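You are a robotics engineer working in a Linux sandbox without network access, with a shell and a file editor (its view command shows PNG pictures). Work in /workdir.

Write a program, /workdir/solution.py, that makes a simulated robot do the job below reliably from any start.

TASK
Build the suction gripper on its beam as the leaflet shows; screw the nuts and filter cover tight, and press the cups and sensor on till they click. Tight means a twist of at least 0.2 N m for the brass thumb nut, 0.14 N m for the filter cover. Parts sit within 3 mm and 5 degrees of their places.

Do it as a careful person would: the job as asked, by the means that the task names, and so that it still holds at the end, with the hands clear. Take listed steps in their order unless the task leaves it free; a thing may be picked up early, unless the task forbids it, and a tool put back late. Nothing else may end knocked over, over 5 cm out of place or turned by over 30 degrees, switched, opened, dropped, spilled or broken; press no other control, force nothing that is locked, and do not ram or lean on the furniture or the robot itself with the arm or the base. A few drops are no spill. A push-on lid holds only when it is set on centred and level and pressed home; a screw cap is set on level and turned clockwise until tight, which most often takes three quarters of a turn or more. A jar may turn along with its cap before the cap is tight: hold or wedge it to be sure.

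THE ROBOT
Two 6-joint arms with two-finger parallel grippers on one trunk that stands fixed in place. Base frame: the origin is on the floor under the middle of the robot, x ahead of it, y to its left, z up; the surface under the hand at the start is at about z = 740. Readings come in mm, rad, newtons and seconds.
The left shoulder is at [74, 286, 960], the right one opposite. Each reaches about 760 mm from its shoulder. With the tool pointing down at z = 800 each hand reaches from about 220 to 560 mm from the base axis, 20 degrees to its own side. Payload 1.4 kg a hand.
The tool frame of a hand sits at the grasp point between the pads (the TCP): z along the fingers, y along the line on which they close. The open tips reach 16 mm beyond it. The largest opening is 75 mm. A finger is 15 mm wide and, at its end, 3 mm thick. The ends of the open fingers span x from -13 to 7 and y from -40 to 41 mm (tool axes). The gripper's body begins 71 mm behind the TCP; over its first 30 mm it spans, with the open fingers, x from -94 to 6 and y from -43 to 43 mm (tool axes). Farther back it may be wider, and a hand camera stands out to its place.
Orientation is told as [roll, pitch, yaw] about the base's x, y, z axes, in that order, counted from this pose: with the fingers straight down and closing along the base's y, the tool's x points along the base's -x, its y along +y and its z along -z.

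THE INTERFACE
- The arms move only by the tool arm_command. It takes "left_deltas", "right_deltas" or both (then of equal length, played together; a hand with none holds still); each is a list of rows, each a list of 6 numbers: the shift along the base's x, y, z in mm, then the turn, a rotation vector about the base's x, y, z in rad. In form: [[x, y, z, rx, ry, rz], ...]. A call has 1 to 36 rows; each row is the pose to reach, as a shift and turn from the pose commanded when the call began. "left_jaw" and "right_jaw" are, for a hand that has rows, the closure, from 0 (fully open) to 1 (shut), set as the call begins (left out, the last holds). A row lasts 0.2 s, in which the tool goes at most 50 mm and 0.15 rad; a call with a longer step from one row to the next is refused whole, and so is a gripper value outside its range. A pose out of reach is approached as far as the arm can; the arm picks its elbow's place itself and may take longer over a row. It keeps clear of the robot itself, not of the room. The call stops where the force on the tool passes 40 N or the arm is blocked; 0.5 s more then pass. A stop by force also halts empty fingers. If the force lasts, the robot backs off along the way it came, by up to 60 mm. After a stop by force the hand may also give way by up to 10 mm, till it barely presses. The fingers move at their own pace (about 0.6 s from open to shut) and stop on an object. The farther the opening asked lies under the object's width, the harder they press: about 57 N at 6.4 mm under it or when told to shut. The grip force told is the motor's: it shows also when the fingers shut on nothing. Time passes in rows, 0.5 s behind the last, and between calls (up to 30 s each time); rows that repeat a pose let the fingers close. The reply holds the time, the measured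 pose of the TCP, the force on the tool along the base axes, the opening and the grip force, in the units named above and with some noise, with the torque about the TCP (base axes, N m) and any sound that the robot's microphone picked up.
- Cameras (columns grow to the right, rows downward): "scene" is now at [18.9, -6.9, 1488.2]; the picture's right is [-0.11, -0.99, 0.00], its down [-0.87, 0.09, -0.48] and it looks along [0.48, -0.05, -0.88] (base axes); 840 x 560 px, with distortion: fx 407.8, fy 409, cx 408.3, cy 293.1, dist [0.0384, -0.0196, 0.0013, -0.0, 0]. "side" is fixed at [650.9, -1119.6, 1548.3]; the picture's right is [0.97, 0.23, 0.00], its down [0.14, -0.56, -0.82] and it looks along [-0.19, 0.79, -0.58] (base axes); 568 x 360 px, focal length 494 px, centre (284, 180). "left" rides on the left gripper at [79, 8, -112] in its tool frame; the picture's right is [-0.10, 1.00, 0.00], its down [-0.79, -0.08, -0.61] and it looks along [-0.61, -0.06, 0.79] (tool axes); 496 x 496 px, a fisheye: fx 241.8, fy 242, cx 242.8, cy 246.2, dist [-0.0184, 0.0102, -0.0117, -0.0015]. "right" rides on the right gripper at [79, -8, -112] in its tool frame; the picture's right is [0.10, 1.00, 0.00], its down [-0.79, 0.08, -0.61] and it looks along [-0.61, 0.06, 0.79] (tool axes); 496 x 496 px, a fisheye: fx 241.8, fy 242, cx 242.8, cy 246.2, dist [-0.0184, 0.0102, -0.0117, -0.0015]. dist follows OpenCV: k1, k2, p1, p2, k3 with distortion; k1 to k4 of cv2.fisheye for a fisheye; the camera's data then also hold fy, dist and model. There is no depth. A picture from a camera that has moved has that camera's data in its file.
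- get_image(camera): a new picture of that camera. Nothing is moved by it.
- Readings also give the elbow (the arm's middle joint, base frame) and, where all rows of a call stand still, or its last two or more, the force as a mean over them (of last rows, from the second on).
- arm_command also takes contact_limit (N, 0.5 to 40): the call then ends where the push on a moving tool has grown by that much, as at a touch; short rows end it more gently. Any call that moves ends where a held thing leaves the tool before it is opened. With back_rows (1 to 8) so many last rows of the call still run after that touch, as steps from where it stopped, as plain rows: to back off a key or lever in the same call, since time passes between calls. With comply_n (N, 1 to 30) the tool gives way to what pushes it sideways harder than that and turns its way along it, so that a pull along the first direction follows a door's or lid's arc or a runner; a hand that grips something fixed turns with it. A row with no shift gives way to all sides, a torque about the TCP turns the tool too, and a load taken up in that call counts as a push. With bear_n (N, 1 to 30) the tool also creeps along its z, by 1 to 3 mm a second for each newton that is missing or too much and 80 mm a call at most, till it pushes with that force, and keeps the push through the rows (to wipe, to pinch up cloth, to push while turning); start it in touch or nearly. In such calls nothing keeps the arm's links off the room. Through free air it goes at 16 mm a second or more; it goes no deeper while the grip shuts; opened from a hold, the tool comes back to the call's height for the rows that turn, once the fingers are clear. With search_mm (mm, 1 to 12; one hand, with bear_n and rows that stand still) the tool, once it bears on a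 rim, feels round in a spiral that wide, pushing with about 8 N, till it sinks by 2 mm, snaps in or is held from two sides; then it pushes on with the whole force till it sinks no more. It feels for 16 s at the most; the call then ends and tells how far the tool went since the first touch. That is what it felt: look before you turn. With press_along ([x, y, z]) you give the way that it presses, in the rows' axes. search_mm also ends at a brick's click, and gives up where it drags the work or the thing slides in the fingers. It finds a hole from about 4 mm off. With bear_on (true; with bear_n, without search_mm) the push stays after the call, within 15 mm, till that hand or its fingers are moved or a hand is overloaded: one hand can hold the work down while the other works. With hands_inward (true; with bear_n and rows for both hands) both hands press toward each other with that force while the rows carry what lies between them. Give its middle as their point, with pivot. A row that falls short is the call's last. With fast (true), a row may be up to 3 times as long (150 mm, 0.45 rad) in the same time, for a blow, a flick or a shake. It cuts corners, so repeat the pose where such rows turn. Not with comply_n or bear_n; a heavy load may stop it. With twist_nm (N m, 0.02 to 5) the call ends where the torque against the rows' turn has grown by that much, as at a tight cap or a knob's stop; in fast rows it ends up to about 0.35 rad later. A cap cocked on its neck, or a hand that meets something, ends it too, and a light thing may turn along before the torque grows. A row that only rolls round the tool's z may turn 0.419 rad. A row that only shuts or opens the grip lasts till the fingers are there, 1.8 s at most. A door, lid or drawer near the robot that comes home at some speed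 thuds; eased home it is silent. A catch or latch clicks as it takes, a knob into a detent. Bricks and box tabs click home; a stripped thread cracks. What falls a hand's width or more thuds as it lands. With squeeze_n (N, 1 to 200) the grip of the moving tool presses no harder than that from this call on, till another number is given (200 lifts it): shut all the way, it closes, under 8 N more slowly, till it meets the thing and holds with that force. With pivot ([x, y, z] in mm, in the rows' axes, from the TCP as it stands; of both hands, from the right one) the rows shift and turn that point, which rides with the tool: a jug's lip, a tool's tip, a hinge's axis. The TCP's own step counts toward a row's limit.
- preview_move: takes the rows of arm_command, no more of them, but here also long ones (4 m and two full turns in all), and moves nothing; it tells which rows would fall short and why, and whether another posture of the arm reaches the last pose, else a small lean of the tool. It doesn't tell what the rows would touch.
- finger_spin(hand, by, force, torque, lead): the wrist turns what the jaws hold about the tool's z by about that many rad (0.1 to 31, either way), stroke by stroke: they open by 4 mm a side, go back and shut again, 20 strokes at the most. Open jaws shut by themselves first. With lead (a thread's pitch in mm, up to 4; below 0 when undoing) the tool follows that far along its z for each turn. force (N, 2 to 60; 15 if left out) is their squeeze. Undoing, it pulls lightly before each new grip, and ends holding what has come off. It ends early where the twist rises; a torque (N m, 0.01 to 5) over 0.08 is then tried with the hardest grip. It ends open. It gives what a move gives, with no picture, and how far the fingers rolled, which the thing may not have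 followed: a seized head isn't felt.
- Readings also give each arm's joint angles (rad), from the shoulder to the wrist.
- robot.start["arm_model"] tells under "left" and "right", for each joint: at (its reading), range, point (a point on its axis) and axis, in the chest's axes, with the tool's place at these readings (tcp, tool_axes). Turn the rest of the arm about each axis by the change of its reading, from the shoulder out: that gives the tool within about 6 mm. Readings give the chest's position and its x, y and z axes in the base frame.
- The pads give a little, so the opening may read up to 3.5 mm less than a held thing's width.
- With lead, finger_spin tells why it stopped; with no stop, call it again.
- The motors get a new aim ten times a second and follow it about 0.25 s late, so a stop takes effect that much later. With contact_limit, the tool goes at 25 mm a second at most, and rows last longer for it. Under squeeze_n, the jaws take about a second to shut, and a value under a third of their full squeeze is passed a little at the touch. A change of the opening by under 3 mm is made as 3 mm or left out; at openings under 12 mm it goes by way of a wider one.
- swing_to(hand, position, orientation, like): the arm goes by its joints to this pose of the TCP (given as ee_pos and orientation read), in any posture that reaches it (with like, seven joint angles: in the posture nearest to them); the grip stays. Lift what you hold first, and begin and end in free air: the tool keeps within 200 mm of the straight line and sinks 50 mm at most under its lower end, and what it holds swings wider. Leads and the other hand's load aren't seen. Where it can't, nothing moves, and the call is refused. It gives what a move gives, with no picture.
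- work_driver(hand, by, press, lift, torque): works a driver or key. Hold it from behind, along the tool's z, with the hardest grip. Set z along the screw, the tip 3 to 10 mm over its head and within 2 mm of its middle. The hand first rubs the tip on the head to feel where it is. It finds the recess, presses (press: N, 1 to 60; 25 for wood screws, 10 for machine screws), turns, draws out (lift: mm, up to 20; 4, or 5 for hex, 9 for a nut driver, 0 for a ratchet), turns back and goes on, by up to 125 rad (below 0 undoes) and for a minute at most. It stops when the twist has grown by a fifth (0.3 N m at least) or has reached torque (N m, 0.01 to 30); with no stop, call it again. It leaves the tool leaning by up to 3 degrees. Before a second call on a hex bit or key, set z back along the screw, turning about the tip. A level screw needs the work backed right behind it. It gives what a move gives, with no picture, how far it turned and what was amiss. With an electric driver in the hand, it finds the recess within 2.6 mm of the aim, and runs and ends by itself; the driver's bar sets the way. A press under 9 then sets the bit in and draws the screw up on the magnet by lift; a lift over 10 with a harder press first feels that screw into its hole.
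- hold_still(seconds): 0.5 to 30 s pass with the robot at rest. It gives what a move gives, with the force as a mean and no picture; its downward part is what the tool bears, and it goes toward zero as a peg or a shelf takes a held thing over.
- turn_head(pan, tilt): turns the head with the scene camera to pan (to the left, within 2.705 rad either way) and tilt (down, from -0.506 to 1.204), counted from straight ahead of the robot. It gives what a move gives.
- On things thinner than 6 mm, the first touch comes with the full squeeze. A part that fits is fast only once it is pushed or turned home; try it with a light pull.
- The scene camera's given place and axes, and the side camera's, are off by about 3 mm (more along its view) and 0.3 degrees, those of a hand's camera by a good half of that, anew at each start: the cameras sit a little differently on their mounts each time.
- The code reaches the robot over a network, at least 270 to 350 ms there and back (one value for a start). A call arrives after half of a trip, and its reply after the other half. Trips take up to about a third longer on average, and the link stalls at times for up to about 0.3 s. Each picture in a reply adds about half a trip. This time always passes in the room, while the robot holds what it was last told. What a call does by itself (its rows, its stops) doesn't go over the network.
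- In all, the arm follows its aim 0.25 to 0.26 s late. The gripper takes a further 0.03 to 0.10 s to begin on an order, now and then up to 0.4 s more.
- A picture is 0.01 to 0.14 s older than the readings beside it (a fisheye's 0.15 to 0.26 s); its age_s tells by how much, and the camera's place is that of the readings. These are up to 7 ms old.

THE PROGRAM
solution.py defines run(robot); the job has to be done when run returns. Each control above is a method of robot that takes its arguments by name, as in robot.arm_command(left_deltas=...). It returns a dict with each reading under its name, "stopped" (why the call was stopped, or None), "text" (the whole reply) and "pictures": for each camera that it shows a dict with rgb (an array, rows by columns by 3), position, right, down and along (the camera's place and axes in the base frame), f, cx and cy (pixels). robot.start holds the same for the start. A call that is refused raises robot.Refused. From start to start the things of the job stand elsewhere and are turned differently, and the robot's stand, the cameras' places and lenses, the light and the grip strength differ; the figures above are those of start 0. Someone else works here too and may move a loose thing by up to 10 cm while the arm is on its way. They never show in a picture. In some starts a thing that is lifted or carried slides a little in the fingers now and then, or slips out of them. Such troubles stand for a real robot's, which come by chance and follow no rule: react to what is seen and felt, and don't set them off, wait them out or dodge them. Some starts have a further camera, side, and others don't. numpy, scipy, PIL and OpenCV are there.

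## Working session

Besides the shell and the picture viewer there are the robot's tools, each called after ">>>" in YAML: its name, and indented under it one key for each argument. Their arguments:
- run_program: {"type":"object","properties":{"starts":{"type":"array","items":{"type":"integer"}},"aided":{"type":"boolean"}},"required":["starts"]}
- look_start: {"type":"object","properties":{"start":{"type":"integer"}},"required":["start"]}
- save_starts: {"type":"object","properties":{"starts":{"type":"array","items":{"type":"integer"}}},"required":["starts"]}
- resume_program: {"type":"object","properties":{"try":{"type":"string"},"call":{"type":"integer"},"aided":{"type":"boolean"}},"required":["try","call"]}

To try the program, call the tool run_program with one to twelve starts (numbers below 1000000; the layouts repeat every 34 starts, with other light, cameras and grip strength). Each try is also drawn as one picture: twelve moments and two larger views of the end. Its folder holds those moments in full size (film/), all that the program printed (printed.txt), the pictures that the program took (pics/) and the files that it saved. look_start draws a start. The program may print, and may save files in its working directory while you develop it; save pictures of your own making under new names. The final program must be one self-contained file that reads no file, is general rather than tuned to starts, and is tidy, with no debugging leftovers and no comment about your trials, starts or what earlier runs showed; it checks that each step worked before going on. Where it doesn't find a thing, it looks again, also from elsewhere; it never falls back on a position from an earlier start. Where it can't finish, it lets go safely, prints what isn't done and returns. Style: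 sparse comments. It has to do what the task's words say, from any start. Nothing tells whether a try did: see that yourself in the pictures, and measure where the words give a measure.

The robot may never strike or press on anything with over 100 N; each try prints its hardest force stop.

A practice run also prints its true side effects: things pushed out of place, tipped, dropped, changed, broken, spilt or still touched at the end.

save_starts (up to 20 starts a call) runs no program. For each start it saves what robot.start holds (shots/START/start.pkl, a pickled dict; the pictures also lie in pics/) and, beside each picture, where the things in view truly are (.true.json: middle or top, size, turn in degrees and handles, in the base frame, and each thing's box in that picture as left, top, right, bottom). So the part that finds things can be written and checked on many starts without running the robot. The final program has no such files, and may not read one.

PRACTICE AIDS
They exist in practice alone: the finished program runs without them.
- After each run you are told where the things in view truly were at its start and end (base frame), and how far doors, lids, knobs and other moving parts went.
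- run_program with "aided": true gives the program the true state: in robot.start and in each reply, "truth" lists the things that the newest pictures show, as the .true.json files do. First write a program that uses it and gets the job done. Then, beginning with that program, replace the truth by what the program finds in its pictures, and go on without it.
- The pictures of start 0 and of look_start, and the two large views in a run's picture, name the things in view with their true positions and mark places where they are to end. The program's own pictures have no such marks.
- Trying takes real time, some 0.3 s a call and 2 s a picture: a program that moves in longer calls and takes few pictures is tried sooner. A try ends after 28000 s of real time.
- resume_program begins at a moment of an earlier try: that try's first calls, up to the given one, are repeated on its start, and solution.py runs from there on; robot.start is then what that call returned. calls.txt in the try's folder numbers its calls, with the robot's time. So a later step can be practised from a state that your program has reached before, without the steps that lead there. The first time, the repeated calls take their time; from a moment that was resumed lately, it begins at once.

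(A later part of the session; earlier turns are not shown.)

```bash
cd /workdir; ls; wc -l src/* dev/*.py; cat src/60_job.py
```

```text
build.py
dev
exp
pics
runs
shots
solution.py
src
start0
tmp
   184 src/00_geom.py
   380 src/10_vision.py
    95 src/20_models.py
   362 src/30_arm.py
   268 src/40_world.py
   342 src/50_plan.py
   603 src/60_job.py
    63 dev/ba.py
    20 dev/cam.py
    20 dev/data.py
    35 dev/ex.py
    60 dev/hook.py
    53 dev/kin.py
   855 dev/lib.py
    31 dev/loc.py
    65 dev/mock.py
    34 dev/mod.py
    15 dev/plot.py
  2294 dev/prog.py
    97 dev/refine.py
    18 dev/rv.py
    18 dev/show.py
    14 dev/sv.py
    13 dev/top.py
   227 dev/vis.py
  6166 total


# ---------------------------------------------------------------- the job

SQUEEZE = {"cross arm": 200, "nut": 30, "cup": 200, "filter": 15, "cover": 25, "sensor": 30}
CUP_HOLD = 20.5     # opening that holds a cup without closing its bore
# Height over the seat on top of the pin, the drop that tells it has entered, the push and the turns to feel with.
Feel = namedtuple("Feel", "rise drop force angles")
FEEL = {
    "cross arm": Feel(STUD_TOP - BEAM_TOP, 3.5, 3, (0.2, -0.2, 0.1, 0)),
    "nut": Feel(12.5, 3.0, 3, (0.2, -0.15, 0.2, 0)),
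    "cup": Feel(NIPPLE_TOP - NIPPLE_FOOT, 3.3, 2, (0.2, -0.2, 0)),
    "filter": Feel(FILTER_PIN - FILTER_SEAT, 2.5, 3, (0.15, -0.15, 0)),
    "cover": Feel(FILTER_SEAT - COVER_SEAT, -1.5, 3, (0.2, -0.2, 0)),
    "sensor": Feel(SENSOR_PIN - BEAM_TOP, 3.0, 3, (0.07, -0.07, 0.04, 0)),
}
HOPS = [(0, 0), (-2, 0), (2, 0), (0, 1.5), (0, -1.5), (-4, 0), (4, 0), (-2, 1.5), (2, -1.5), (2, 1.5), (-2, -1.5)]
LOOSE_HEIGHT = {"cross arm": 2, "nut": 9, "cup": 4.5, "filter": 2.5, "cover": 9, "sensor": 7}   # when just set on
TIGHT = {"nut": 0.2, "cover": 0.14}


class Job:
    def __init__(self, robot):
        self.robot, self.arms, self.world = robot, [Arm(robot, name) for name in SIDE], None
        self.unparked, self.active = list(self.arms), None
        self.held = self.hold = self.first_hold = self.handle = None
        self.bias, self.sought, self.last_seen = {}, 0, None

    # ---- moving

    def park(self, arm):
        target = tool_pose((270, -330 * SIDE[arm.name], 980), 0, 0.1)
        if self.world is None:
            arm.glide(target)
        else:
            self.fly(arm, target)
        self.unparked.remove(arm)

    def travel(self, arm, target, opening=None):
        for other in [other for other in self.unparked if other is not arm]:
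            self.park(other)
        self.unparked, self.active = [arm], arm
        self.fly(arm, target, opening)

    def fly(self, arm, target, opening=None):
        """Lifts the hand, swings it over whatever lies between and lowers it to the target."""
        start, centre, relief = arm.tool, shoulder(arm.name), Relief(self.world)
        cloud = hand_cloud(arm.name, round(max(arm.opening, opening or 0)))
        if self.held:
            cloud = np.vstack([cloud, apply(self.hold, self.held.shape.edges(UP)[0])])
        a, b = (bearing(T[:3, 3] - centre) for T in (start, target))
        A, B, step = turned(start, -a, centre), turned(target, -b, centre), gap(start, target)
        turn = yaw_of(B) - yaw_of(A)
        shares = np.linspace(0, 1, int(max(norm(step[:3]) / 25, norm(step[3:]) / 0.1, abs(turn) / 0.1)) + 2)
        path = np.array([self.reachable(arm, turned(blend(A, B, t, turn), a + t * (b - a), centre), cloud) for t in shares])
        need = maximum_filter1d(path[:, 2, 3] + 16 - relief.headroom(path, cloud), 5)
        need = np.minimum(np.maximum.accumulate(need), np.maximum.accumulate(need[::-1])[::-1])
        path = [self.reachable(arm, raised(T, max(z - T[2, 3], 0)), cloud) for T, z in zip(path, need)]
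        if path[0][2, 3] > start[2, 3] + 8:
            arm.glide(raised(start, min(25, path[0][2, 3] - start[2, 3])), path[0], speed=110, free=False)
        if path[-1][2, 3] > target[2, 3] + 8:
            arm.glide(*path[1:], opening=opening)
            arm.glide(target, speed=110)
        else:
            arm.glide(*path[1:-1], target, opening=opening)

    def reachable(self, arm, T, cloud):
        """The pose, moved off the wall and toward or from the shoulder as far as it has to be."""
        T = shifted(T, [0, min(self.world.wall - 12 - apply(T, cloud)[:, 1].max(), 0), 0])
        way = unit((T[:3, 3] - shoulder(arm.name)) * [1, 1, 0])
        shifts = np.arange(0, 150, 3).repeat(2) * np.tile([-1, 1], 50)
        poses = shifted(np.tile(T, (len(shifts), 1, 1)), np.outer(shifts, way))
        return poses[np.minimum(arm.slack(poses), 0.12).argmax()]

    def rise(self, arm, height, opening=None):
        cloud = hand_cloud(arm.name, round(arm.opening))
        arm.glide(raised(arm.tool, height / 2), self.reachable(arm, raised(arm.tool, height), cloud),
                  speed=60, opening=opening, free=False)

    # ---- looking

    def follow(self):
        if self.held:
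            self.held.T = self.active.tool @ self.hold

    def look(self, arm):
        view = arm.picture()
        view.balance(self.world.beam.p)
        self.follow()
        C0 = view.C
        view.score = arm.calibrate(view, [self.world.beam], self.world.bodies(self.world.beam) + [self.held] * bool(self.held))
        note('look', arm.name, view.score, deg(gap(C0, view.C)))
        self.follow()
        return view

    def find_beam(self):
        score, beam = find_beam(View(self.robot.start["pictures"]["scene"]))
        for pan in (0.0, -0.3, 0.3):
            if score > 0.45:
                break
            for arm in list(self.unparked):
                self.park(arm)
            self.robot.turn_head(pan=pan, tilt=1.0)
            score, beam = find_beam(View(self.robot.get_image(camera="scene")["pictures"]["scene"]))
        note('beam', score, beam and beam.p)
        if score < 0.35:
            raise Trouble("the beam was not found")
        return beam

    def survey(self, shift=0.0):
        """Pictures of the whole table from both hands."""
        views, beam = [], self.world.beam.p
        for arm in sorted(self.arms, key=lambda arm: arm not in self.unparked):
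            side = -SIDE[arm.name]
            stations = [(-150, 170, 960, -0.2, 5), (-190, 310, 940, 0, -8), (-190, 80, 940, -0.3, -8), (-50, 170, 900, -0.9, 25),
                        (-40, 170, 900, 0.6, 25), (10, 310, 920, 0, 12), (0, 90, 910, -0.4, 15)]
            for n, (x, y, z, heading, lean) in enumerate(stations):
                poses = [tool_pose((beam[0] + x, beam[1] + side * y, z), side * (heading + shift), rad(more))
                         for more in range(lean, 50, 3)]
                self.travel(arm, next((T for T in poses if arm.slack(T) > 0.15), poses[-1]), 75)
                view = self.look(arm)
                snap(f's{n}', view, [self.world.beam])
                if view.score:
                    views.append(view)
                elif n < 7:
                    stations.append(stations[n])
        if len(views) < 4:
            raise Trouble("the hands' cameras do not find the beam")
        return views

    def begin(self):
        beam = self.find_beam()
        for arm in self.arms:
            score, seat = arm.seat_camera(View(self.robot.start["pictures"][arm.name]))
            note('seat', arm.name, score)
            arm.seat = seat if score > 0.35 else arm.seat
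        if self.arms[0] in self.unparked:
            self.park(self.arms[0])
        self.world = World(beam)
        views = self.survey()
        self.world.map_table(views)
        self.world.search(views)

    def inspect(self, point):
        """Close pictures of a place from three sides."""
        relief, views = Relief(self.world), []
        point = np.r_[point[:2], TABLE + 125]
        tables = [(rate(arm, relief, point, HEADINGS, 75) + 0.5 * (arm is not self.active), arm) for arm in self.arms]
        costs, arm = min(tables, key=lambda table: table[0].min())
        while not np.isfinite(costs.min()) and point[0] > 200:
            point = point - [25, 0, 0]
            costs = rate(arm, relief, point, HEADINGS, 75)
        costs = costs + 2 * lean_cost(LEANS + rad(18))
        for _ in range(3):
            i, k = lowest_index(costs)
            if np.isfinite(costs[i, k]):
                self.travel(arm, grasp_pose(point, HEADINGS[i], LEANS[k]), 75)
                views.append(self.look(arm))
                snap('inspect', views[-1], self.world.loose + self.world.fitted, self.world.bodies())
            costs = costs + 10 * np.exp(-(wrap(HEADINGS - HEADINGS[i]) / rad(40))**2)[:, None]
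        return views

    def find_missing(self, kind):
        """Looks for lost parts: where one was last seen, then all over the table."""
        def lost():
            return sum(map(self.world.missing, NEEDED))

        if lost() > self.sought or self.world.missing(kind):
            if self.last_seen is not None:
                self.world.search(self.inspect(self.last_seen))
            for shift in (0.3, -0.3):
                if lost() > self.sought or self.world.missing(kind):
                    self.world.search(self.survey(shift))
        self.sought, self.last_seen = lost(), None

    def refit(self, arm, view, part):
        """Fits a loose part anew in a view. Returns whether it is still there."""
        S = np.diag([part.doubt, part.doubt, 0.1] + [1e-4 if part.upright else 0.03] * 2
                    + [1e-4 if part.upright and part.kind in ROUND else 0.03 * part.doubt])**2
        S[:3, :3] += arm.doubt_at(view, part.centre)
        others = self.world.around(part)
        fit = view.fit([part], others, S, (6, 4, 3, 2, 2), part.centre)
        if fit.score < 0.55:
            S[:2, :2] += 25 * np.eye(2)
            wide = view.fit([part], others, S, (14, 10, 6, 4, 3, 2, 2), part.centre)
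            fit = wide if wide.score > fit.score + 0.12 else fit
        note('  refit', part.kind, fit.score, int(fit.count), deg(fit.x), part.centre)
        snap('refit', view, [part.moved(fit.D)], others)
        if self.world.absent(view, part, fit):
            return False
        if fit.score > 0.25 and fit.count > 15:
            part.T, part.doubt = fit.D @ part.T, min(part.doubt, 0.8)
        return True

    def lose(self, part, view):
        self.world.loose.remove(part)
        self.last_seen = part.centre
        for found in self.world.search([view]):
            found.doubt = 3.0
        raise Trouble(f"the {part.kind} is not where it was")

    def sight(self, arm, seat=None):
        """Measures how the held part sits in the fingers, and where its seat is."""
        view, part = self.look(arm), self.held
        others = self.world.around(part)
        if seat is not None and seat.parent is not self.world.beam:
            bar = seat.parent
            bar.T = bar.home @ pose(rz(yaw_of(inv(bar.home) @ bar.T)))
            fit = view.fit([bar], self.world.around(bar) + [part], [0.3, 0.3, 0.1, 0.003, 0.003, 0.02], (4, 3, 2, 2))
            note('  parent', fit.score, int(fit.count), deg(fit.x))
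            bar.T = fit.D @ bar.T if fit.score > 0.3 else bar.T
        part.T = arm.tool @ self.first_hold
        ray, R = unit(part.centre - view.eye), arm.tool[:3, :3]
        S = np.diag([1.5] * 3 + [0.025, 0.025, 1e-4 if part.kind in ROUND else 0.02])**2
        S[:3, :3] -= 2.24 * np.outer(ray, ray)
        fit = view.fit([part], others, S, (5, 3, 2, 2), part.centre)
        note('  held', part.kind, fit.score, int(fit.count), deg(fit.x), arm.opening)
        if fit.score < 0.55:
            S[:3, :3] += 9 * (np.eye(3) - np.outer(R[:, 1], R[:, 1]))
            S[3:, 3:] += 0.15**2 * np.outer(R[:, 1], R[:, 1])
            starts = [np.r_[0, 0, -down, turn * R[:, 1]] for down in (0, 4) for turn in (0, -0.15, 0.15)]
            slid = max((view.fit([part], others, S, (10, 7, 5, 3, 2, 2), part.centre, x) for x in starts), key=lambda f: f.score)
            note('  slid?', slid.score, int(slid.count), deg(slid.x))
            if slid.score > max(fit.score + 0.15, 0.35):
                fit, self.first_hold = slid, inv(arm.tool) @ slid.D @ part.T
        snap('held', view, [part.moved(fit.D)], others)
        if self.world.absent(view, part, fit):
            self.held, self.last_seen = None, part.centre
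            raise Trouble(f"the {part.kind} is not in the fingers")
        part.T = fit.D @ part.T if fit.score > 0.2 else part.T
        self.hold = inv(arm.tool) @ part.T
        return view

    def measure(self, arm, seat):
        """Fits a part that was set on its seat. Returns its height over the seat, or None where it isn't there."""
        view, others = self.look(arm), self.world.around(seat)
        spread = [0.6, 0.6, 3, 0.04, 0.04, 1e-4 if seat.kind in ROUND else 0.03]
        if seat.kind == "cross arm":
            spread[3:5] = 0.02, 0.02
        starts = [np.r_[0, 0, dz, 0, 0, 0] for dz in (0, -3, 3)]
        fit = max((view.fit([seat], others, spread, (5, 3, 2, 2), start=x) for x in starts), key=lambda f: f.score)
        snap('measure', view, [seat.moved(fit.D)], others)
        note('  measure', seat.kind, fit.score, int(fit.count), deg(gap(seat.home, fit.D @ seat.T)))
        if self.world.absent(view, seat, fit):
            return None
        seat.T = fit.D @ seat.T if fit.score > 0.2 else seat.T
        return seat.p[2] - seat.home[2, 3]

    # ---- handling

    def pick(self, move):
        part, arm, handle = move.part, move.hold.arm, move.hold.handle

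        def grasp():
            point, headings = closings(part, handle)
            return grasp_pose(point, headings[abs(wrap(headings - move.heading)).argmin()], move.lean)

        def in_sight(height):
            eye = (raised(grasp(), height) @ arm.mount)[:3, 3]
            return np.mean(cast([part] + self.world.around(part), eye, unit(inner - eye))[2] == 0)

        inner = apply(part.T, part.shape.centre + 0.7 * (part.shape.hull - part.shape.centre))
        heights = [h for h in (45, 65, 85, 105) if h == 45 or arm.slack(raised(grasp(), h)) > 0.06]
        over = max(heights, key=lambda h: min(in_sight(h), 0.75))
        cloud = hand_cloud(arm.name, round(move.hold.opening))
        self.travel(arm, self.reachable(arm, raised(grasp(), over), cloud), move.hold.opening)
        for height in (13, 0):
            view, before = self.look(arm), part.centre
            if not self.refit(arm, view, part):
                self.lose(part, view)
            if self.world.recheck(view, part.centre, part):
                self.last_seen = part.centre
                self.world.search([view])
                raise Trouble("a part nearby has been moved")
            if norm(part.centre - before) > 4 and Relief(self.world, part).clearance(grasp()[None], cloud)[0] < 1.5:
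                raise Trouble(f"no room for the fingers at the {part.kind}")
            lead = [raised(grasp(), min(over - 5, 40))] * (norm(part.centre - before) > 3 and height > 0)
            arm.glide(*lead, raised(grasp(), height), speed=80 if height else 50)
        arm.settle(grasp(), (1.0, 1.0, 0.8, 0.02), GRIP)
        note('at grasp', deg(gap(grasp(), arm.tool)))
        soft = part.kind == "cup"
        arm.grip(CUP_HOLD if soft else 0, 6, squeeze_n=SQUEEZE[part.kind])
        note('closed', arm.opening, arm.reply[arm.name + '_grip_force'], true_of(part))
        if not soft and not handle.width - 4.5 < arm.opening < handle.width + 3:
            arm.grip(move.hold.opening)
            part.doubt = 4.0
            raise Trouble(f"the fingers did not take the {part.kind}")
        self.world.loose.remove(part)
        self.held, self.handle, self.hold = part, handle, self.squared(part, handle, inv(arm.tool) @ part.T)
        self.first_hold = self.hold
        part.squash = min((arm.opening + 0.8) / handle.width, 1) if soft else 1

    @staticmethod
    def squared(part, handle, hold):
        """A part's pose in the tool's axes once the fingers have centred it and turned it square."""
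        R, point = hold[:3, :3], apply(hold, handle.point)
        if handle.axis is None:
            R = expm(-np.arcsin(R[1, 2]) * unit(np.cross(R[:, 2], [0, 1, 0]))) @ R
            R = R @ rz(np.arctan2(-R[1, 0], R[1, 1])) if part.kind in ROUND else R
        else:
            across = R[:, handle.axis] * np.sign(R[1, handle.axis])
            R = expm(np.cross(across, [0, 1, 0])) @ R
        return pose(R, point * [1, 0, 1] - R @ handle.point)

    def release(self, arm, opening):
        arm.grip(CUP_HOLD if self.held.kind == "cup" else 0, 2)
        self.follow()
        part, self.held = self.held, None
        arm.grip(opening, 4)
        part.squash = 1
        return part

    def put(self, move):
        arm, part = move.hold.arm, self.held

        def goal(height):
            T = grasp_pose(np.r_[move.spot, TABLE], move.end_heading, move.end_lean)
            return raised(T, TABLE + height - apply(T @ self.hold, part.shape.hull)[:, 2].min())

        self.travel(arm, goal(20))
        self.sight(arm)
        arm.glide(goal(2.5), speed=50)
        arm.settle(goal(2), (3, 3, 1, 0.05), GRIP, 3)
        arm.send(arm.dip_commands(apply(arm.tool, GRIP), 3))
        note('put', apply(arm.tool @ self.hold, part.shape.hull)[:, 2].min(), arm.force)
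        self.release(arm, move.hold.opening)
        R = part.T[:3, :3]
        if part.kind in ROUND and abs(R[2, 2]) < 0.7:
            R = rz(bearing(R[:, 2])) @ ry(rad(84 if part.kind == "cup" else 90))
        else:
            k = abs(R[2]).argmax()
            axis = np.cross(R[:, k] * np.sign(R[2, k]), UP)
            R = expm(unit(axis) * np.arcsin(norm(axis))) @ R
        swing = 0.6 * (R - part.T[:3, :3]) @ part.shape.centre
        part = self.world.resting(part.kind, R, (part.centre + swing)[:2])
        part.doubt = 3.0
        self.world.loose.append(part)
        self.rise(arm, 40)
        view = self.look(arm)
        if not self.refit(arm, view, part):
            self.lose(part, view)
        part.doubt = 2.5

    def insert(self, move):
        """Feels the held part onto its pin and lets it go there."""
        arm, seat, part, feel = move.hold.arm, move.seat, self.held, FEEL[move.part.kind]
        ahead = rz(move.end_heading)

        def goal(height, offset=(0, 0)):
            if part.kind in ROUND:
                S = pose(rz(move.end_heading - yaw_of(inv(self.hold))), seat.home[:3, 3])
            else:
                S = min((seat.home @ pose(rz(turn)) for turn in (0, np.pi)),
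                        key=lambda S: abs(wrap(yaw_of(S @ inv(self.hold)) - move.end_heading)))
            return shifted(S @ inv(self.hold), ahead @ [*offset, height])

        def foot():
            return apply(arm.tool, self.hold[:3, 3])

        clear = 29 if part.kind == "cover" else feel.rise
        self.travel(arm, goal(clear + 14))
        self.sight(arm, seat)
        if part.kind == "cover":
            arm.glide(goal(clear + 4), speed=40)
            arm.settle(goal(clear + 3), (0.8, 0.8, 1.5, 0.02), self.hold[:3, 3])
        bias = self.bias.setdefault((arm.name, part.kind), np.array([0.6, 0.0]))
        for hop in HOPS:
            offset = bias + hop
            arm.glide(goal(feel.rise + 3.2, offset), speed=40)
            for again in (True, False):
                hover = goal(feel.rise + 1.8, offset + [0.4, 0])
                arm.settle(hover, (0.4, 0.35, 0.8, 0.02), self.hold[:3, 3], 5)
                if again:
                    self.sight(arm, seat)
            note('hover', offset, (foot() - seat.home[:3, 3]) @ ahead, np.degrees((arm.tool @ self.hold)[:2, 2]), true_of(part))
            arm.twirl(goal(feel.rise - (part.kind == "cup"), offset), foot(), 2.3, feel.force, feel.angles)
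            note('twirl', part.kind, (foot() - seat.home[:3, 3]) @ ahead, arm.force @ ahead, arm.opening)
            if foot()[2] < seat.home[2, 3] + feel.rise - feel.drop:
                break
            self.rise(arm, 5)
        else:
            raise Trouble(f"the {part.kind} does not find its pin")
        bias += 0.4 * np.array(hop)
        probe_note(self, arm, seat, ahead)
        if part.kind in ("cross arm", "filter", "sensor"):
            for height, force in ((9, 4), (0, 4), (0, 7))[part.kind != "cross arm":]:
                arm.push(goal(height), foot(), force)
                note('push', (foot() - seat.home[:3, 3]) @ ahead, arm.force @ ahead)
        self.release(arm, self.handle.width + 12)
        seat.T, seat.filled = raised(seat.home, {"nut": 6, "cover": 6, "cup": 1.5, "sensor": 3}.get(part.kind, 0)), True
        self.rise(arm, 32)
        height = self.measure(arm, seat)
        if height is None or height > LOOSE_HEIGHT[seat.kind] or tilt_of(seat.T) > (0.06 if seat.kind == "cross arm" else 0.2):
            self.examine(seat)

    def examine(self, seat):
        """Looks at a doubtful part from all sides, and counts it loose or lost unless it sits on its seat."""
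        views, others, tried = self.inspect(seat.p), self.world.around(seat), []
        for height in (0, 4, 8, FEEL[seat.kind].rise):
            part = Part(seat.kind, raised(seat.home, height))
            spread = [1.0, 1.0, 2.0, 0.05, 0.05, 1e-4 if seat.kind in ROUND else 0.04]
            locate(views, part, others, spread, (5, 3, 2))
            tried.append((locate(views, part, others, spread, (3, 2)), part))
        score, part = max(tried, key=lambda t: t[0])
        off = gap(seat.home, part.T)
        note('examine', seat.kind, score, deg(off))
        if score > 0.35 and off[2] < LOOSE_HEIGHT[seat.kind] and norm(off[:2]) < 2.5 and tilt_of(part.T) < 0.17:
            seat.T = part.T
            return
        seat.filled, seat.T, self.last_seen = False, seat.home, seat.p
        if score > 0.35:
            self.world.loose.append(part)
        else:
            self.world.search(views)
        raise Trouble(f"the {seat.kind} does not sit on its seat")

    def screw(self, seat):
        handle = HANDLES[seat.kind][0]
        opening, home = handle.width + 13, seat.home[:3, 3]
        arm, lean, first, last = Planner(self.world, self.arms).sweep(seat, opening)
        sweep, middle, feed = first - last, (first + last) / 2, (1.0 if seat.kind == "nut" else 1.6) / (2 * np.pi)
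        note('screw', seat.kind, arm.name, np.degrees([lean, first, last]))

        def at(heading):
            return grasp_pose(home + UP * (height + handle.point[2]), heading, lean)

        def turn(to, opening, wait, force=0.0, **options):
            heading = middle + wrap(yaw_of(arm.tool) - middle)
            reply = arm.stroke(at(heading), home, to - heading, opening, wait, force, **options)
            return reply["stopped"], wrap(yaw_of(arm.tool) - middle) + middle - heading

        def measured():
            arm.grip(opening, 3)
            found = self.measure(arm, seat)
            if found is None:
                self.rise(arm, 35)
                self.examine(seat)
            return np.clip(seat.p[2] - home[2], 0, 9)

        height, budget = np.clip(seat.p[2] - home[2], 0, 9), 12 * 2 * np.pi
        self.travel(arm, raised(at(first), 35), opening)
        height = measured()
        arm.glide(at(first), speed=50)
        arm.settle(at(first), point=GRIP)
        unseen = 0.0
        while budget > 0:
            stopped, angle = turn(last, 0, 5, 3 * (height > 4.5), squeeze_n=20, twist_nm=0.15)
            note('stroke', np.degrees(angle), (apply(arm.tool, GRIP) - home) @ rz(middle), arm.force, arm.twist_about(home), arm.opening, height)
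            budget, unseen, height = budget - sweep, unseen - angle, max(height + feed * angle, 0)
            if stopped or unseen > (2.5 if height > 4.5 else 7):
                arm.grip(0, 2)
                height, unseen = measured(), 0.0
            if stopped and height > 2.5:
                turn(middle, opening, 1)
                turn(first, 0, 5, squeeze_n=20)
            elif stopped:
                turn(min(middle + rad(25), first), opening, 1)
                arm.settle(at(yaw_of(arm.tool)), (0.7, 0.7, 1, 0.03), GRIP)
                seat.fast = self.tighten(arm, home, 1.5 * TIGHT[seat.kind] + 0.13 + 0.15 * np.sin(abs(lean)))
                arm.grip(0, 2)
                if seat.fast:
                    break
            turn(first, opening, 3)
        arm.grip(opening, 3)
        self.rise(arm, 32)
        height = self.measure(arm, seat)
        seat.fast = seat.fast and height is not None and height < 2.5
        if not seat.fast:
            self.examine(seat)
            raise Trouble(f"the {seat.kind} is not tight")
        seat.T = seat.home

    @staticmethod
    def tighten(arm, centre, torque):
        """Turns in small steps with the hardest grip. Returns whether the torque was reached."""
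        arm.grip(0, 6, squeeze_n=200)
        start, twists = arm.tool, [0]
        for angle in rad(np.arange(4, 49, 4)):
            reply = arm.send(arm.commands_for([turned(start, -angle, centre)])[0] * 4)
            twists.append(arm.twist_about(centre))
            note('  tighten', np.degrees([angle, yaw_of(arm.tool) - yaw_of(start)]), twists[-1], arm.force, arm.opening)
            if reply["stopped"] or np.mean(twists[-2:]) > torque or twists[-1] > torque + 0.1:
                return not reply["stopped"]
        return False

    def press(self, seat):
        """Presses a part home with the shut fingers."""
        top = seat.shape.hull[:, 2].max()
        arm, heading, lean = Planner(self.world, self.arms).stance(seat.home[:3, 3] + UP * top, 0, TIP, seat)
        note('press', seat.kind, arm.name, np.degrees([heading, lean]))

        def above(height):
            return grasp_pose(np.r_[seat.home[:2, 3], seat.p[2] + top + height], heading, lean, TIP)

        self.travel(arm, above(18))
        arm.grip(0, 4, squeeze_n=10)
        self.look(arm)
        arm.glide(above(3), speed=40)
        arm.settle(above(2), (0.8, 0.7, 1, 0.03), TIP)
        tip = apply(arm.tool, TIP)
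        arm.send(arm.dip_commands(tip, 3))
        rest = arm.rest_command()
        for force in range(6, 37, 3):
            reply = arm.send(arm.bearing_down([rest] * 3, tip, force))
            note('  force', force, (apply(arm.tool, TIP) - seat.home[:3, 3]) @ rz(heading), arm.force @ rz(heading))
            seat.fast = any(sound in str(reply.get("heard")) for sound in ("snap", "click"))
            if seat.fast or reply["stopped"]:
                break
        arm.send([q for share in (0.6, 0.3, 0) for q in arm.bearing_down([rest] * 2, tip, share * force)])
        arm.unsettle(0.08)
        self.rise(arm, 20)
        arm.grip(50, 3)
        seat.T = seat.home
        height = self.measure(arm, seat)
        note('pressed', seat.fast, height, true_of(seat))
        if not seat.fast or height is None:
            seat.fast = False
            self.examine(seat)
            raise Trouble(f"the {seat.kind} did not click")
        seat.T = seat.home

    # ---- the whole

    def step(self, kind):
        """Does the next thing toward fitting all parts of a kind."""
        for seat in self.world.fitted:
            if not seat.fast and seat.kind in TIGHT:
                return self.screw(seat)
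            if not seat.fast and seat.kind in ("cup", "sensor"):
                return self.press(seat)
        self.find_missing(kind)
        if not any(part.kind == kind for part in self.world.loose):
            raise Trouble(f"no {kind} was found")
        move = Planner(self.world, self.arms).next_move(kind)
        if move.part is None:
            self.world.loose = [part for part in self.world.loose if part.kind != kind]
            raise Trouble(f"no {kind} can be reached")
        note('=====', describe(move))
        self.pick(move)
        if move.seat is None:
            return self.put(move)
        self.insert(move)
        move.seat.fast = kind in ("cross arm", "filter")

    def recover(self):
        """Lifts the hand clear and sets down what it still holds."""
        arm = self.active
        arm.unsettle(0.08)
        arm.send([arm.rest_command()] * 2)
        self.rise(arm, 30)
        if self.held:
            self.sight(arm)
            move = Planner(self.world, self.arms).unloading(arm, self.held, self.handle)
            if move.part is None:
                raise Trouble(f"no place for the {self.held.kind}")
            note('===== unload', describe(move))
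            self.put(move)

    def build(self):
        self.begin()
        for kind in NEEDED:
            setbacks, steps, shaken = 0, 0, False
            while shaken or not all(seat.fast for seat in self.world.seats if seat.kind == kind):
                checkpoint(self, shaken)
                try:
                    steps += 1
                    if shaken:
                        self.recover()
                    else:
                        self.step(kind)
                    shaken = False
                except (Trouble, self.robot.Refused) as trouble:
                    note('TROUBLE', repr(trouble))
                    setbacks, shaken = setbacks + 1, True
                    if setbacks > 8 + 2 * NEEDED[kind]:
                        raise Trouble(str(trouble))
                if steps > 40 + 12 * NEEDED[kind]:
                    raise Trouble(f"the {kind} takes too many tries")

    def withdraw(self):
        """Lets go of anything held, low over the table, and takes the hands away."""
        for _ in range(3):
            try:
                if self.held:
                    self.recover()
                for arm in list(self.unparked):
                    self.park(arm)
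                return
            except (Trouble, self.robot.Refused):
                continue


def run(robot):
    robot = tap(robot)
    job = Job(robot)
    job = restored(job)
    try:
        job.build()
    except (Trouble, robot.Refused) as trouble:
        print("Stopped:", trouble)
    job.withdraw()
    left = [seat.kind for seat in job.world.seats if not seat.fast] if job.world else list(NEEDED)
    print("Not done: " + ", ".join(left) if left else "The suction gripper is built.")
```

```bash
cd /workdir; cat src/00_geom.py src/20_models.py
```

```text
"""Assembles the suction gripper: cross arms, thumb nuts, cups, filter, cover and sensor.

Lengths are in mm, angles in rad, poses are 4x4 matrices in the base frame.
"""
import os

os.environ.setdefault("OMP_NUM_THREADS", "1")
os.environ.setdefault("OPENBLAS_NUM_THREADS", "1")

import functools
import itertools
from collections import namedtuple

import cv2
import numpy as np
from scipy.ndimage import maximum_filter1d
from scipy.optimize import linear_sum_assignment
from scipy.spatial.transform import Rotation

TABLE, TABLE_SEEN = 740.0, 741.0    # where things rest, and where the surface is seen
UP = np.array([0.0, 0.0, 1.0])
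norm = np.linalg.norm
rad = np.radians


class Trouble(Exception):
    """A step did not work and may be tried again."""


# ---------------------------------------------------------------- geometry

def unit(v):
    v = np.asarray(v, float)
    return v / (norm(v, axis=-1, keepdims=True) + 1e-12)


def wrap(angle, period=2 * np.pi):
    return (angle + period / 2) % period - period / 2


def rx(a):
    c, s = np.cos(a), np.sin(a)
    return np.array([[1, 0, 0], [0, c, -s], [0, s, c]])


def ry(a):
    c, s = np.cos(a), np.sin(a)
    return np.array([[c, 0, s], [0, 1, 0], [-s, 0, c]])


def rz(a):
    c, s = np.cos(a), np.sin(a)
    return np.array([[c, -s, 0], [s, c, 0], [0, 0, 1]])


def expm(w):
    return cv2.Rodrigues(np.asarray(w, float))[0]


def logm(R):
    return Rotation.from_matrix(R).as_rotvec()


def pose(R=None, p=(0, 0, 0)):
    T = np.eye(4)
    T[:3, 3] = p
    if R is not None:
        T[:3, :3] = R
    return T


def inv(T):
    return pose(T[:3, :3].T, -T[:3, :3].T @ T[:3, 3])


def apply(T, X):
    return np.asarray(X, float) @ T[:3, :3].T + T[:3, 3]


def shifted(T, d):
    T = T.copy()
    T[..., :3, 3] += d
    return T


def raised(T, dz):
    return shifted(T, UP * dz)


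def twist(x, centre):
    """Shift by x[:3] and turn by x[3:] about the centre."""
    R = expm(x[3:6])
    return pose(R, centre + x[:3] - R @ centre)


def turned(T, angle, centre):
    return twist(np.r_[0, 0, 0, 0, 0, angle], centre) @ T


def gap(A, B):
    """The shift and turn that take pose A to pose B."""
    return np.r_[B[:3, 3] - A[:3, 3], logm(B[:3, :3] @ A[:3, :3].T)]


def yaw_of(T):
    return np.arctan2(-T[0, 1], T[1, 1])


def tilt_of(T):
    return np.arccos(np.clip(T[2, 2], -1, 1))


# ---------------------------------------------------------------- kinematics

SIDE = {"left": -1.0, "right": 1.0}
DOWN = np.diag([-1.0, 1.0, -1.0])
UPPER, FORE, BEND = 264.0, np.hypot(245, 60), np.arctan2(60, 245)
WRIST = np.array([-44, 0, -166.3])  # tool axes
Q_MIN = np.array([-2.583, -1.536, BEND + 0.06, -1.536, 0.035, -2.059])
Q_MAX = np.array([3.019, 2.059, 3.054, 1.536, 3.107, 2.059])


def shoulder(hand):
    return np.array([60, -300 * SIDE[hand], 960.0])


def bearing(v):
    return np.arctan2(v[1], v[0])


def tool_pose(p, heading, lean):
    """Fingers closing level, leaning forward from straight down toward the heading."""
    return pose(rz(heading) @ ry(-lean) @ DOWN, p)


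def chain(hand, q):
    """Joint axes, a point on each, and the tool's pose."""
    s = SIDE[hand]
    R1 = rz(s * q[0])
    R2 = R1 @ ry(q[1])
    R3 = R2 @ ry(q[2] - np.pi / 2)
    R4 = R3 @ ry(q[3] - np.pi / 2)
    R5 = R4 @ rx(-s * (q[4] - np.pi / 2))
    R6 = R5 @ rz(-s * q[5])
    points = np.cumsum([shoulder(hand), 20 * R1[:, 0], UPPER * R2[:, 2], R3 @ [245, 0, 60], -74 * R4[:, 2], 0 * UP], 0)
    axes = np.array([s * UP, R1[:, 1], R1[:, 1], R1[:, 1], -s * R4[:, 0], -s * R5[:, 2]])
    return axes, points, pose(R6 @ DOWN, points[5] - R6 @ DOWN @ WRIST)


def forward(hand, q):
    return chain(hand, q)[2]


def inverse(hand, T):
    """Joint angles for tool poses; the elbow is straight where a pose is too far."""
    s, R = SIDE[hand], T[..., :3, :3] @ DOWN
    x, y, z = np.moveaxis(T[..., :3, 3] + T[..., :3, :3] @ WRIST - shoulder(hand), -1, 0)
    swing = np.arctan2(y, x)
    cos, sin = np.cos(swing)[..., None], np.sin(swing)[..., None]
    ahead, aside = cos * R[..., 0, :] + sin * R[..., 1, :], cos * R[..., 1, :] - sin * R[..., 0, :]
    pitch = np.arctan2(ahead[..., 2], R[..., 2, 2])
    u, v = np.hypot(x, y) - 20 + 74 * np.sin(pitch), z + 74 * np.cos(pitch)
    d = np.hypot(u, v)
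    q2 = np.arctan2(u, v) - np.arccos(np.clip((UPPER**2 + d * d - FORE**2) / (2 * UPPER * d), -1, 1))
    q3 = np.pi + BEND - np.arccos(np.clip((UPPER**2 + FORE**2 - d * d) / (2 * UPPER * FORE), -1, 1))
    q5 = np.pi / 2 + s * np.arcsin(np.clip(aside[..., 2], -1, 1))
    return np.stack([s * swing, q2, q3, pitch - q2 - q3 + np.pi, q5, -s * np.arctan2(aside[..., 0], aside[..., 1])], -1)


def jacobian(hand, q, point=None):
    axes, points, T = chain(hand, q)
    return np.vstack([np.cross(axes, (T[:3, 3] if point is None else point) - points).T, axes.T])


def gravity(hand, q):
    """Rough torque of the arm's weight on each joint, N m."""
    axes, p, T = chain(hand, q)
    links = [(1, 1.4, (p[1] + p[2]) / 2), (2, 1.0, (p[2] + p[3]) / 2), (3, 0.45, (p[3] + p[4]) / 2),
             (5, 0.9, apply(T, [-35, 0, -100]))]
    torque = np.zeros(6)
    for last, mass, centre in links:
        lever = centre - p[:last + 1]
        torque[:last + 1] += 9.81e-3 * mass * (axes[:last + 1, 1] * lever[:, 0] - axes[:last + 1, 0] * lever[:, 1])
    return torque


# ---------------------------------------------------------------- the things

BEAM_TOP = 44.0
STUDS = (-138.0, -46.0, 46.0, 138.0)
STUD_TOP = 68.5
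FILTER_Y, FILTER_SEAT, FILTER_PIN, COVER_SEAT = -198.2, 54.8, 69.2, 48.5
SENSOR_Y, SENSOR_PIN = 198.0, 53.5
BAR_FOOT, BAR_TOP = 9.4, 21.4
NIPPLE_Y, NIPPLE_FOOT, NIPPLE_TOP = 56.3, 39.0, 47.0
PLATE_TOP, LEAFLET_SLOPE = 8.0, rad(60)


def lathe(paint, profile, xy=(0, 0)):
    return [Cone(paint, xy, z0, z1, r0, r1) for (z0, r0), (z1, r1) in zip(profile, profile[1:]) if z1 > z0]


def spot(paint, z, r, xy=(0, 0)):
    return Cone(paint, xy, z - 0.05, z + 0.05, r)


def beam_shape():
    solids = [Box("alu", (-15, 15), (-220, 220), (14.4, BEAM_TOP)), Box("jig", (-26, 26), (-236.2, 236.2), (0, 5.5))]
    for s in (-1, 1):
        solids.append(Box("jig", (-19.9, 19.9), (s * 220.5, s * 232.2), (5.5, 24)))
        solids += [Box("jig", (u * 15.5, u * 25.1), (s * 80.2, s * 104.5), (5.5, 28)) for u in (-1, 1)]
        solids.append(Cone("steel", (0, SENSOR_Y + 10 * s), BEAM_TOP, SENSOR_PIN, 2.5))
    solids += [Cone("steel", (0, y), BEAM_TOP, STUD_TOP, 3) for y in STUDS] + [Box("steel", (15, 28), (-16, 16), (23, 35))]
    solids += lathe("black", [(BEAM_TOP, 14.3), (COVER_SEAT, 14.3), (COVER_SEAT, 11.1), (FILTER_SEAT, 11.1)], (0, FILTER_Y))
    return Shape(solids + [Cone("brass", (0, FILTER_Y), FILTER_SEAT, FILTER_PIN, 3.25)])


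def cross_arm_shape():
    solids = [Box("blue", (-11, 11), (-70, 70), (BAR_FOOT, BAR_TOP)), spot("black", BAR_TOP, 2.95)]
    for s in (-1, 1):
        xy = (0, s * NIPPLE_Y)
        solids += [Box("blue", (-10.9, 10.9), (s * 16, s * 21), (0, BAR_FOOT)), Cone("brass", xy, BAR_TOP, 24.8, 6.35),
                   Cone("steel", xy, 24.8, NIPPLE_FOOT, 5.3), Cone("brass", xy, NIPPLE_FOOT, NIPPLE_TOP, 2.85)]
    return Shape(solids)


def plate_shape(width, length, xs, ys):
    slab = Box("plate", (-width / 2, width / 2), (-length / 2, length / 2), (0, PLATE_TOP))
    return Shape([slab] + [Cone("steel", xy, PLATE_TOP, 17, 2.2) for xy in itertools.product(xs, ys)])


BEAM = beam_shape()
PLATES = [plate_shape(86, 180, (-23, 23), (-69, -23, 23, 69)), plate_shape(95, 95, (-28, 28), (-28, 28)),
          plate_shape(56, 110, [0], (-31, 31))]
LEAFLET = Shape([Box("paper", (0, 300), (-211, 211), (-2, 0))])
SHAPES = {
    "cross arm": cross_arm_shape(),
    "nut": Shape(lathe("brass", [(0, 6.5), (5.9, 6.5), (5.9, 12.75), (14.1, 12.75)]) + [spot("black", 14.1, 2.95)]),
    "cup": Shape(lathe("red", [(0, 7.2), (8.2, 7.2), (12.65, 10.8), (16.4, 7.45), (23, 11.4)])),
    "filter": Shape(lathe("white", [(0, 8.0), (22, 8.0)]) + [spot("jig", z, 4.4) for z in (0, 22)]),
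    "cover": Shape(lathe("cover", [(0, 15.75), (12.75, 15.75), (12.75, 14.8), (33.4, 14.8), (35.45, 12.85)])),
    "sensor": Shape([Box("yellow", (-9, 9), (-16.9, 16.9), (0, 29.8))]
                    + [spot("lens", 30.0, 4.6, (0, y)) for y in (-7.3, 7.3)]
                    + [spot("bore", 0.0, 2.6, (0, y)) for y in (-10, 10)]),
}
NEEDED = {"cross arm": 4, "nut": 4, "cup": 8, "filter": 1, "cover": 1, "sensor": 1}
ROUND = ("nut", "cup", "filter", "cover")


class Part(Body):
    def __init__(self, kind, T):
        super().__init__(SHAPES[kind], T)
        self.kind, self.doubt = kind, 1.2

    @property
    def upright(self):
        return tilt_of(self.T) < 0.2


class Seat(Part):
    """The place of a part on the beam or on a cross arm; once filled, that part."""

    def __init__(self, kind, parent, p, R=None):
        self.parent, self.local = parent, pose(R, p)
        self.filled = self.fast = False
        super().__init__(kind, self.home)

    @property
    def home(self):
        return self.parent.T @ self.local


def seats_on(beam):
    foot = BEAM_TOP - BAR_FOOT
    bars = [Seat("cross arm", beam, (0, y, foot), rz(np.pi / 2)) for y in STUDS]
    return (bars + [Seat("nut", beam, (0, y, foot + BAR_TOP)) for y in STUDS]
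            + [Seat("cup", bar, (0, y, NIPPLE_FOOT)) for y in (-NIPPLE_Y, NIPPLE_Y) for bar in bars]
            + [Seat("filter", beam, (0, FILTER_Y, FILTER_SEAT)), Seat("cover", beam, (0, FILTER_Y, COVER_SEAT)),
               Seat("sensor", beam, (0, SENSOR_Y, BEAM_TOP))])
```

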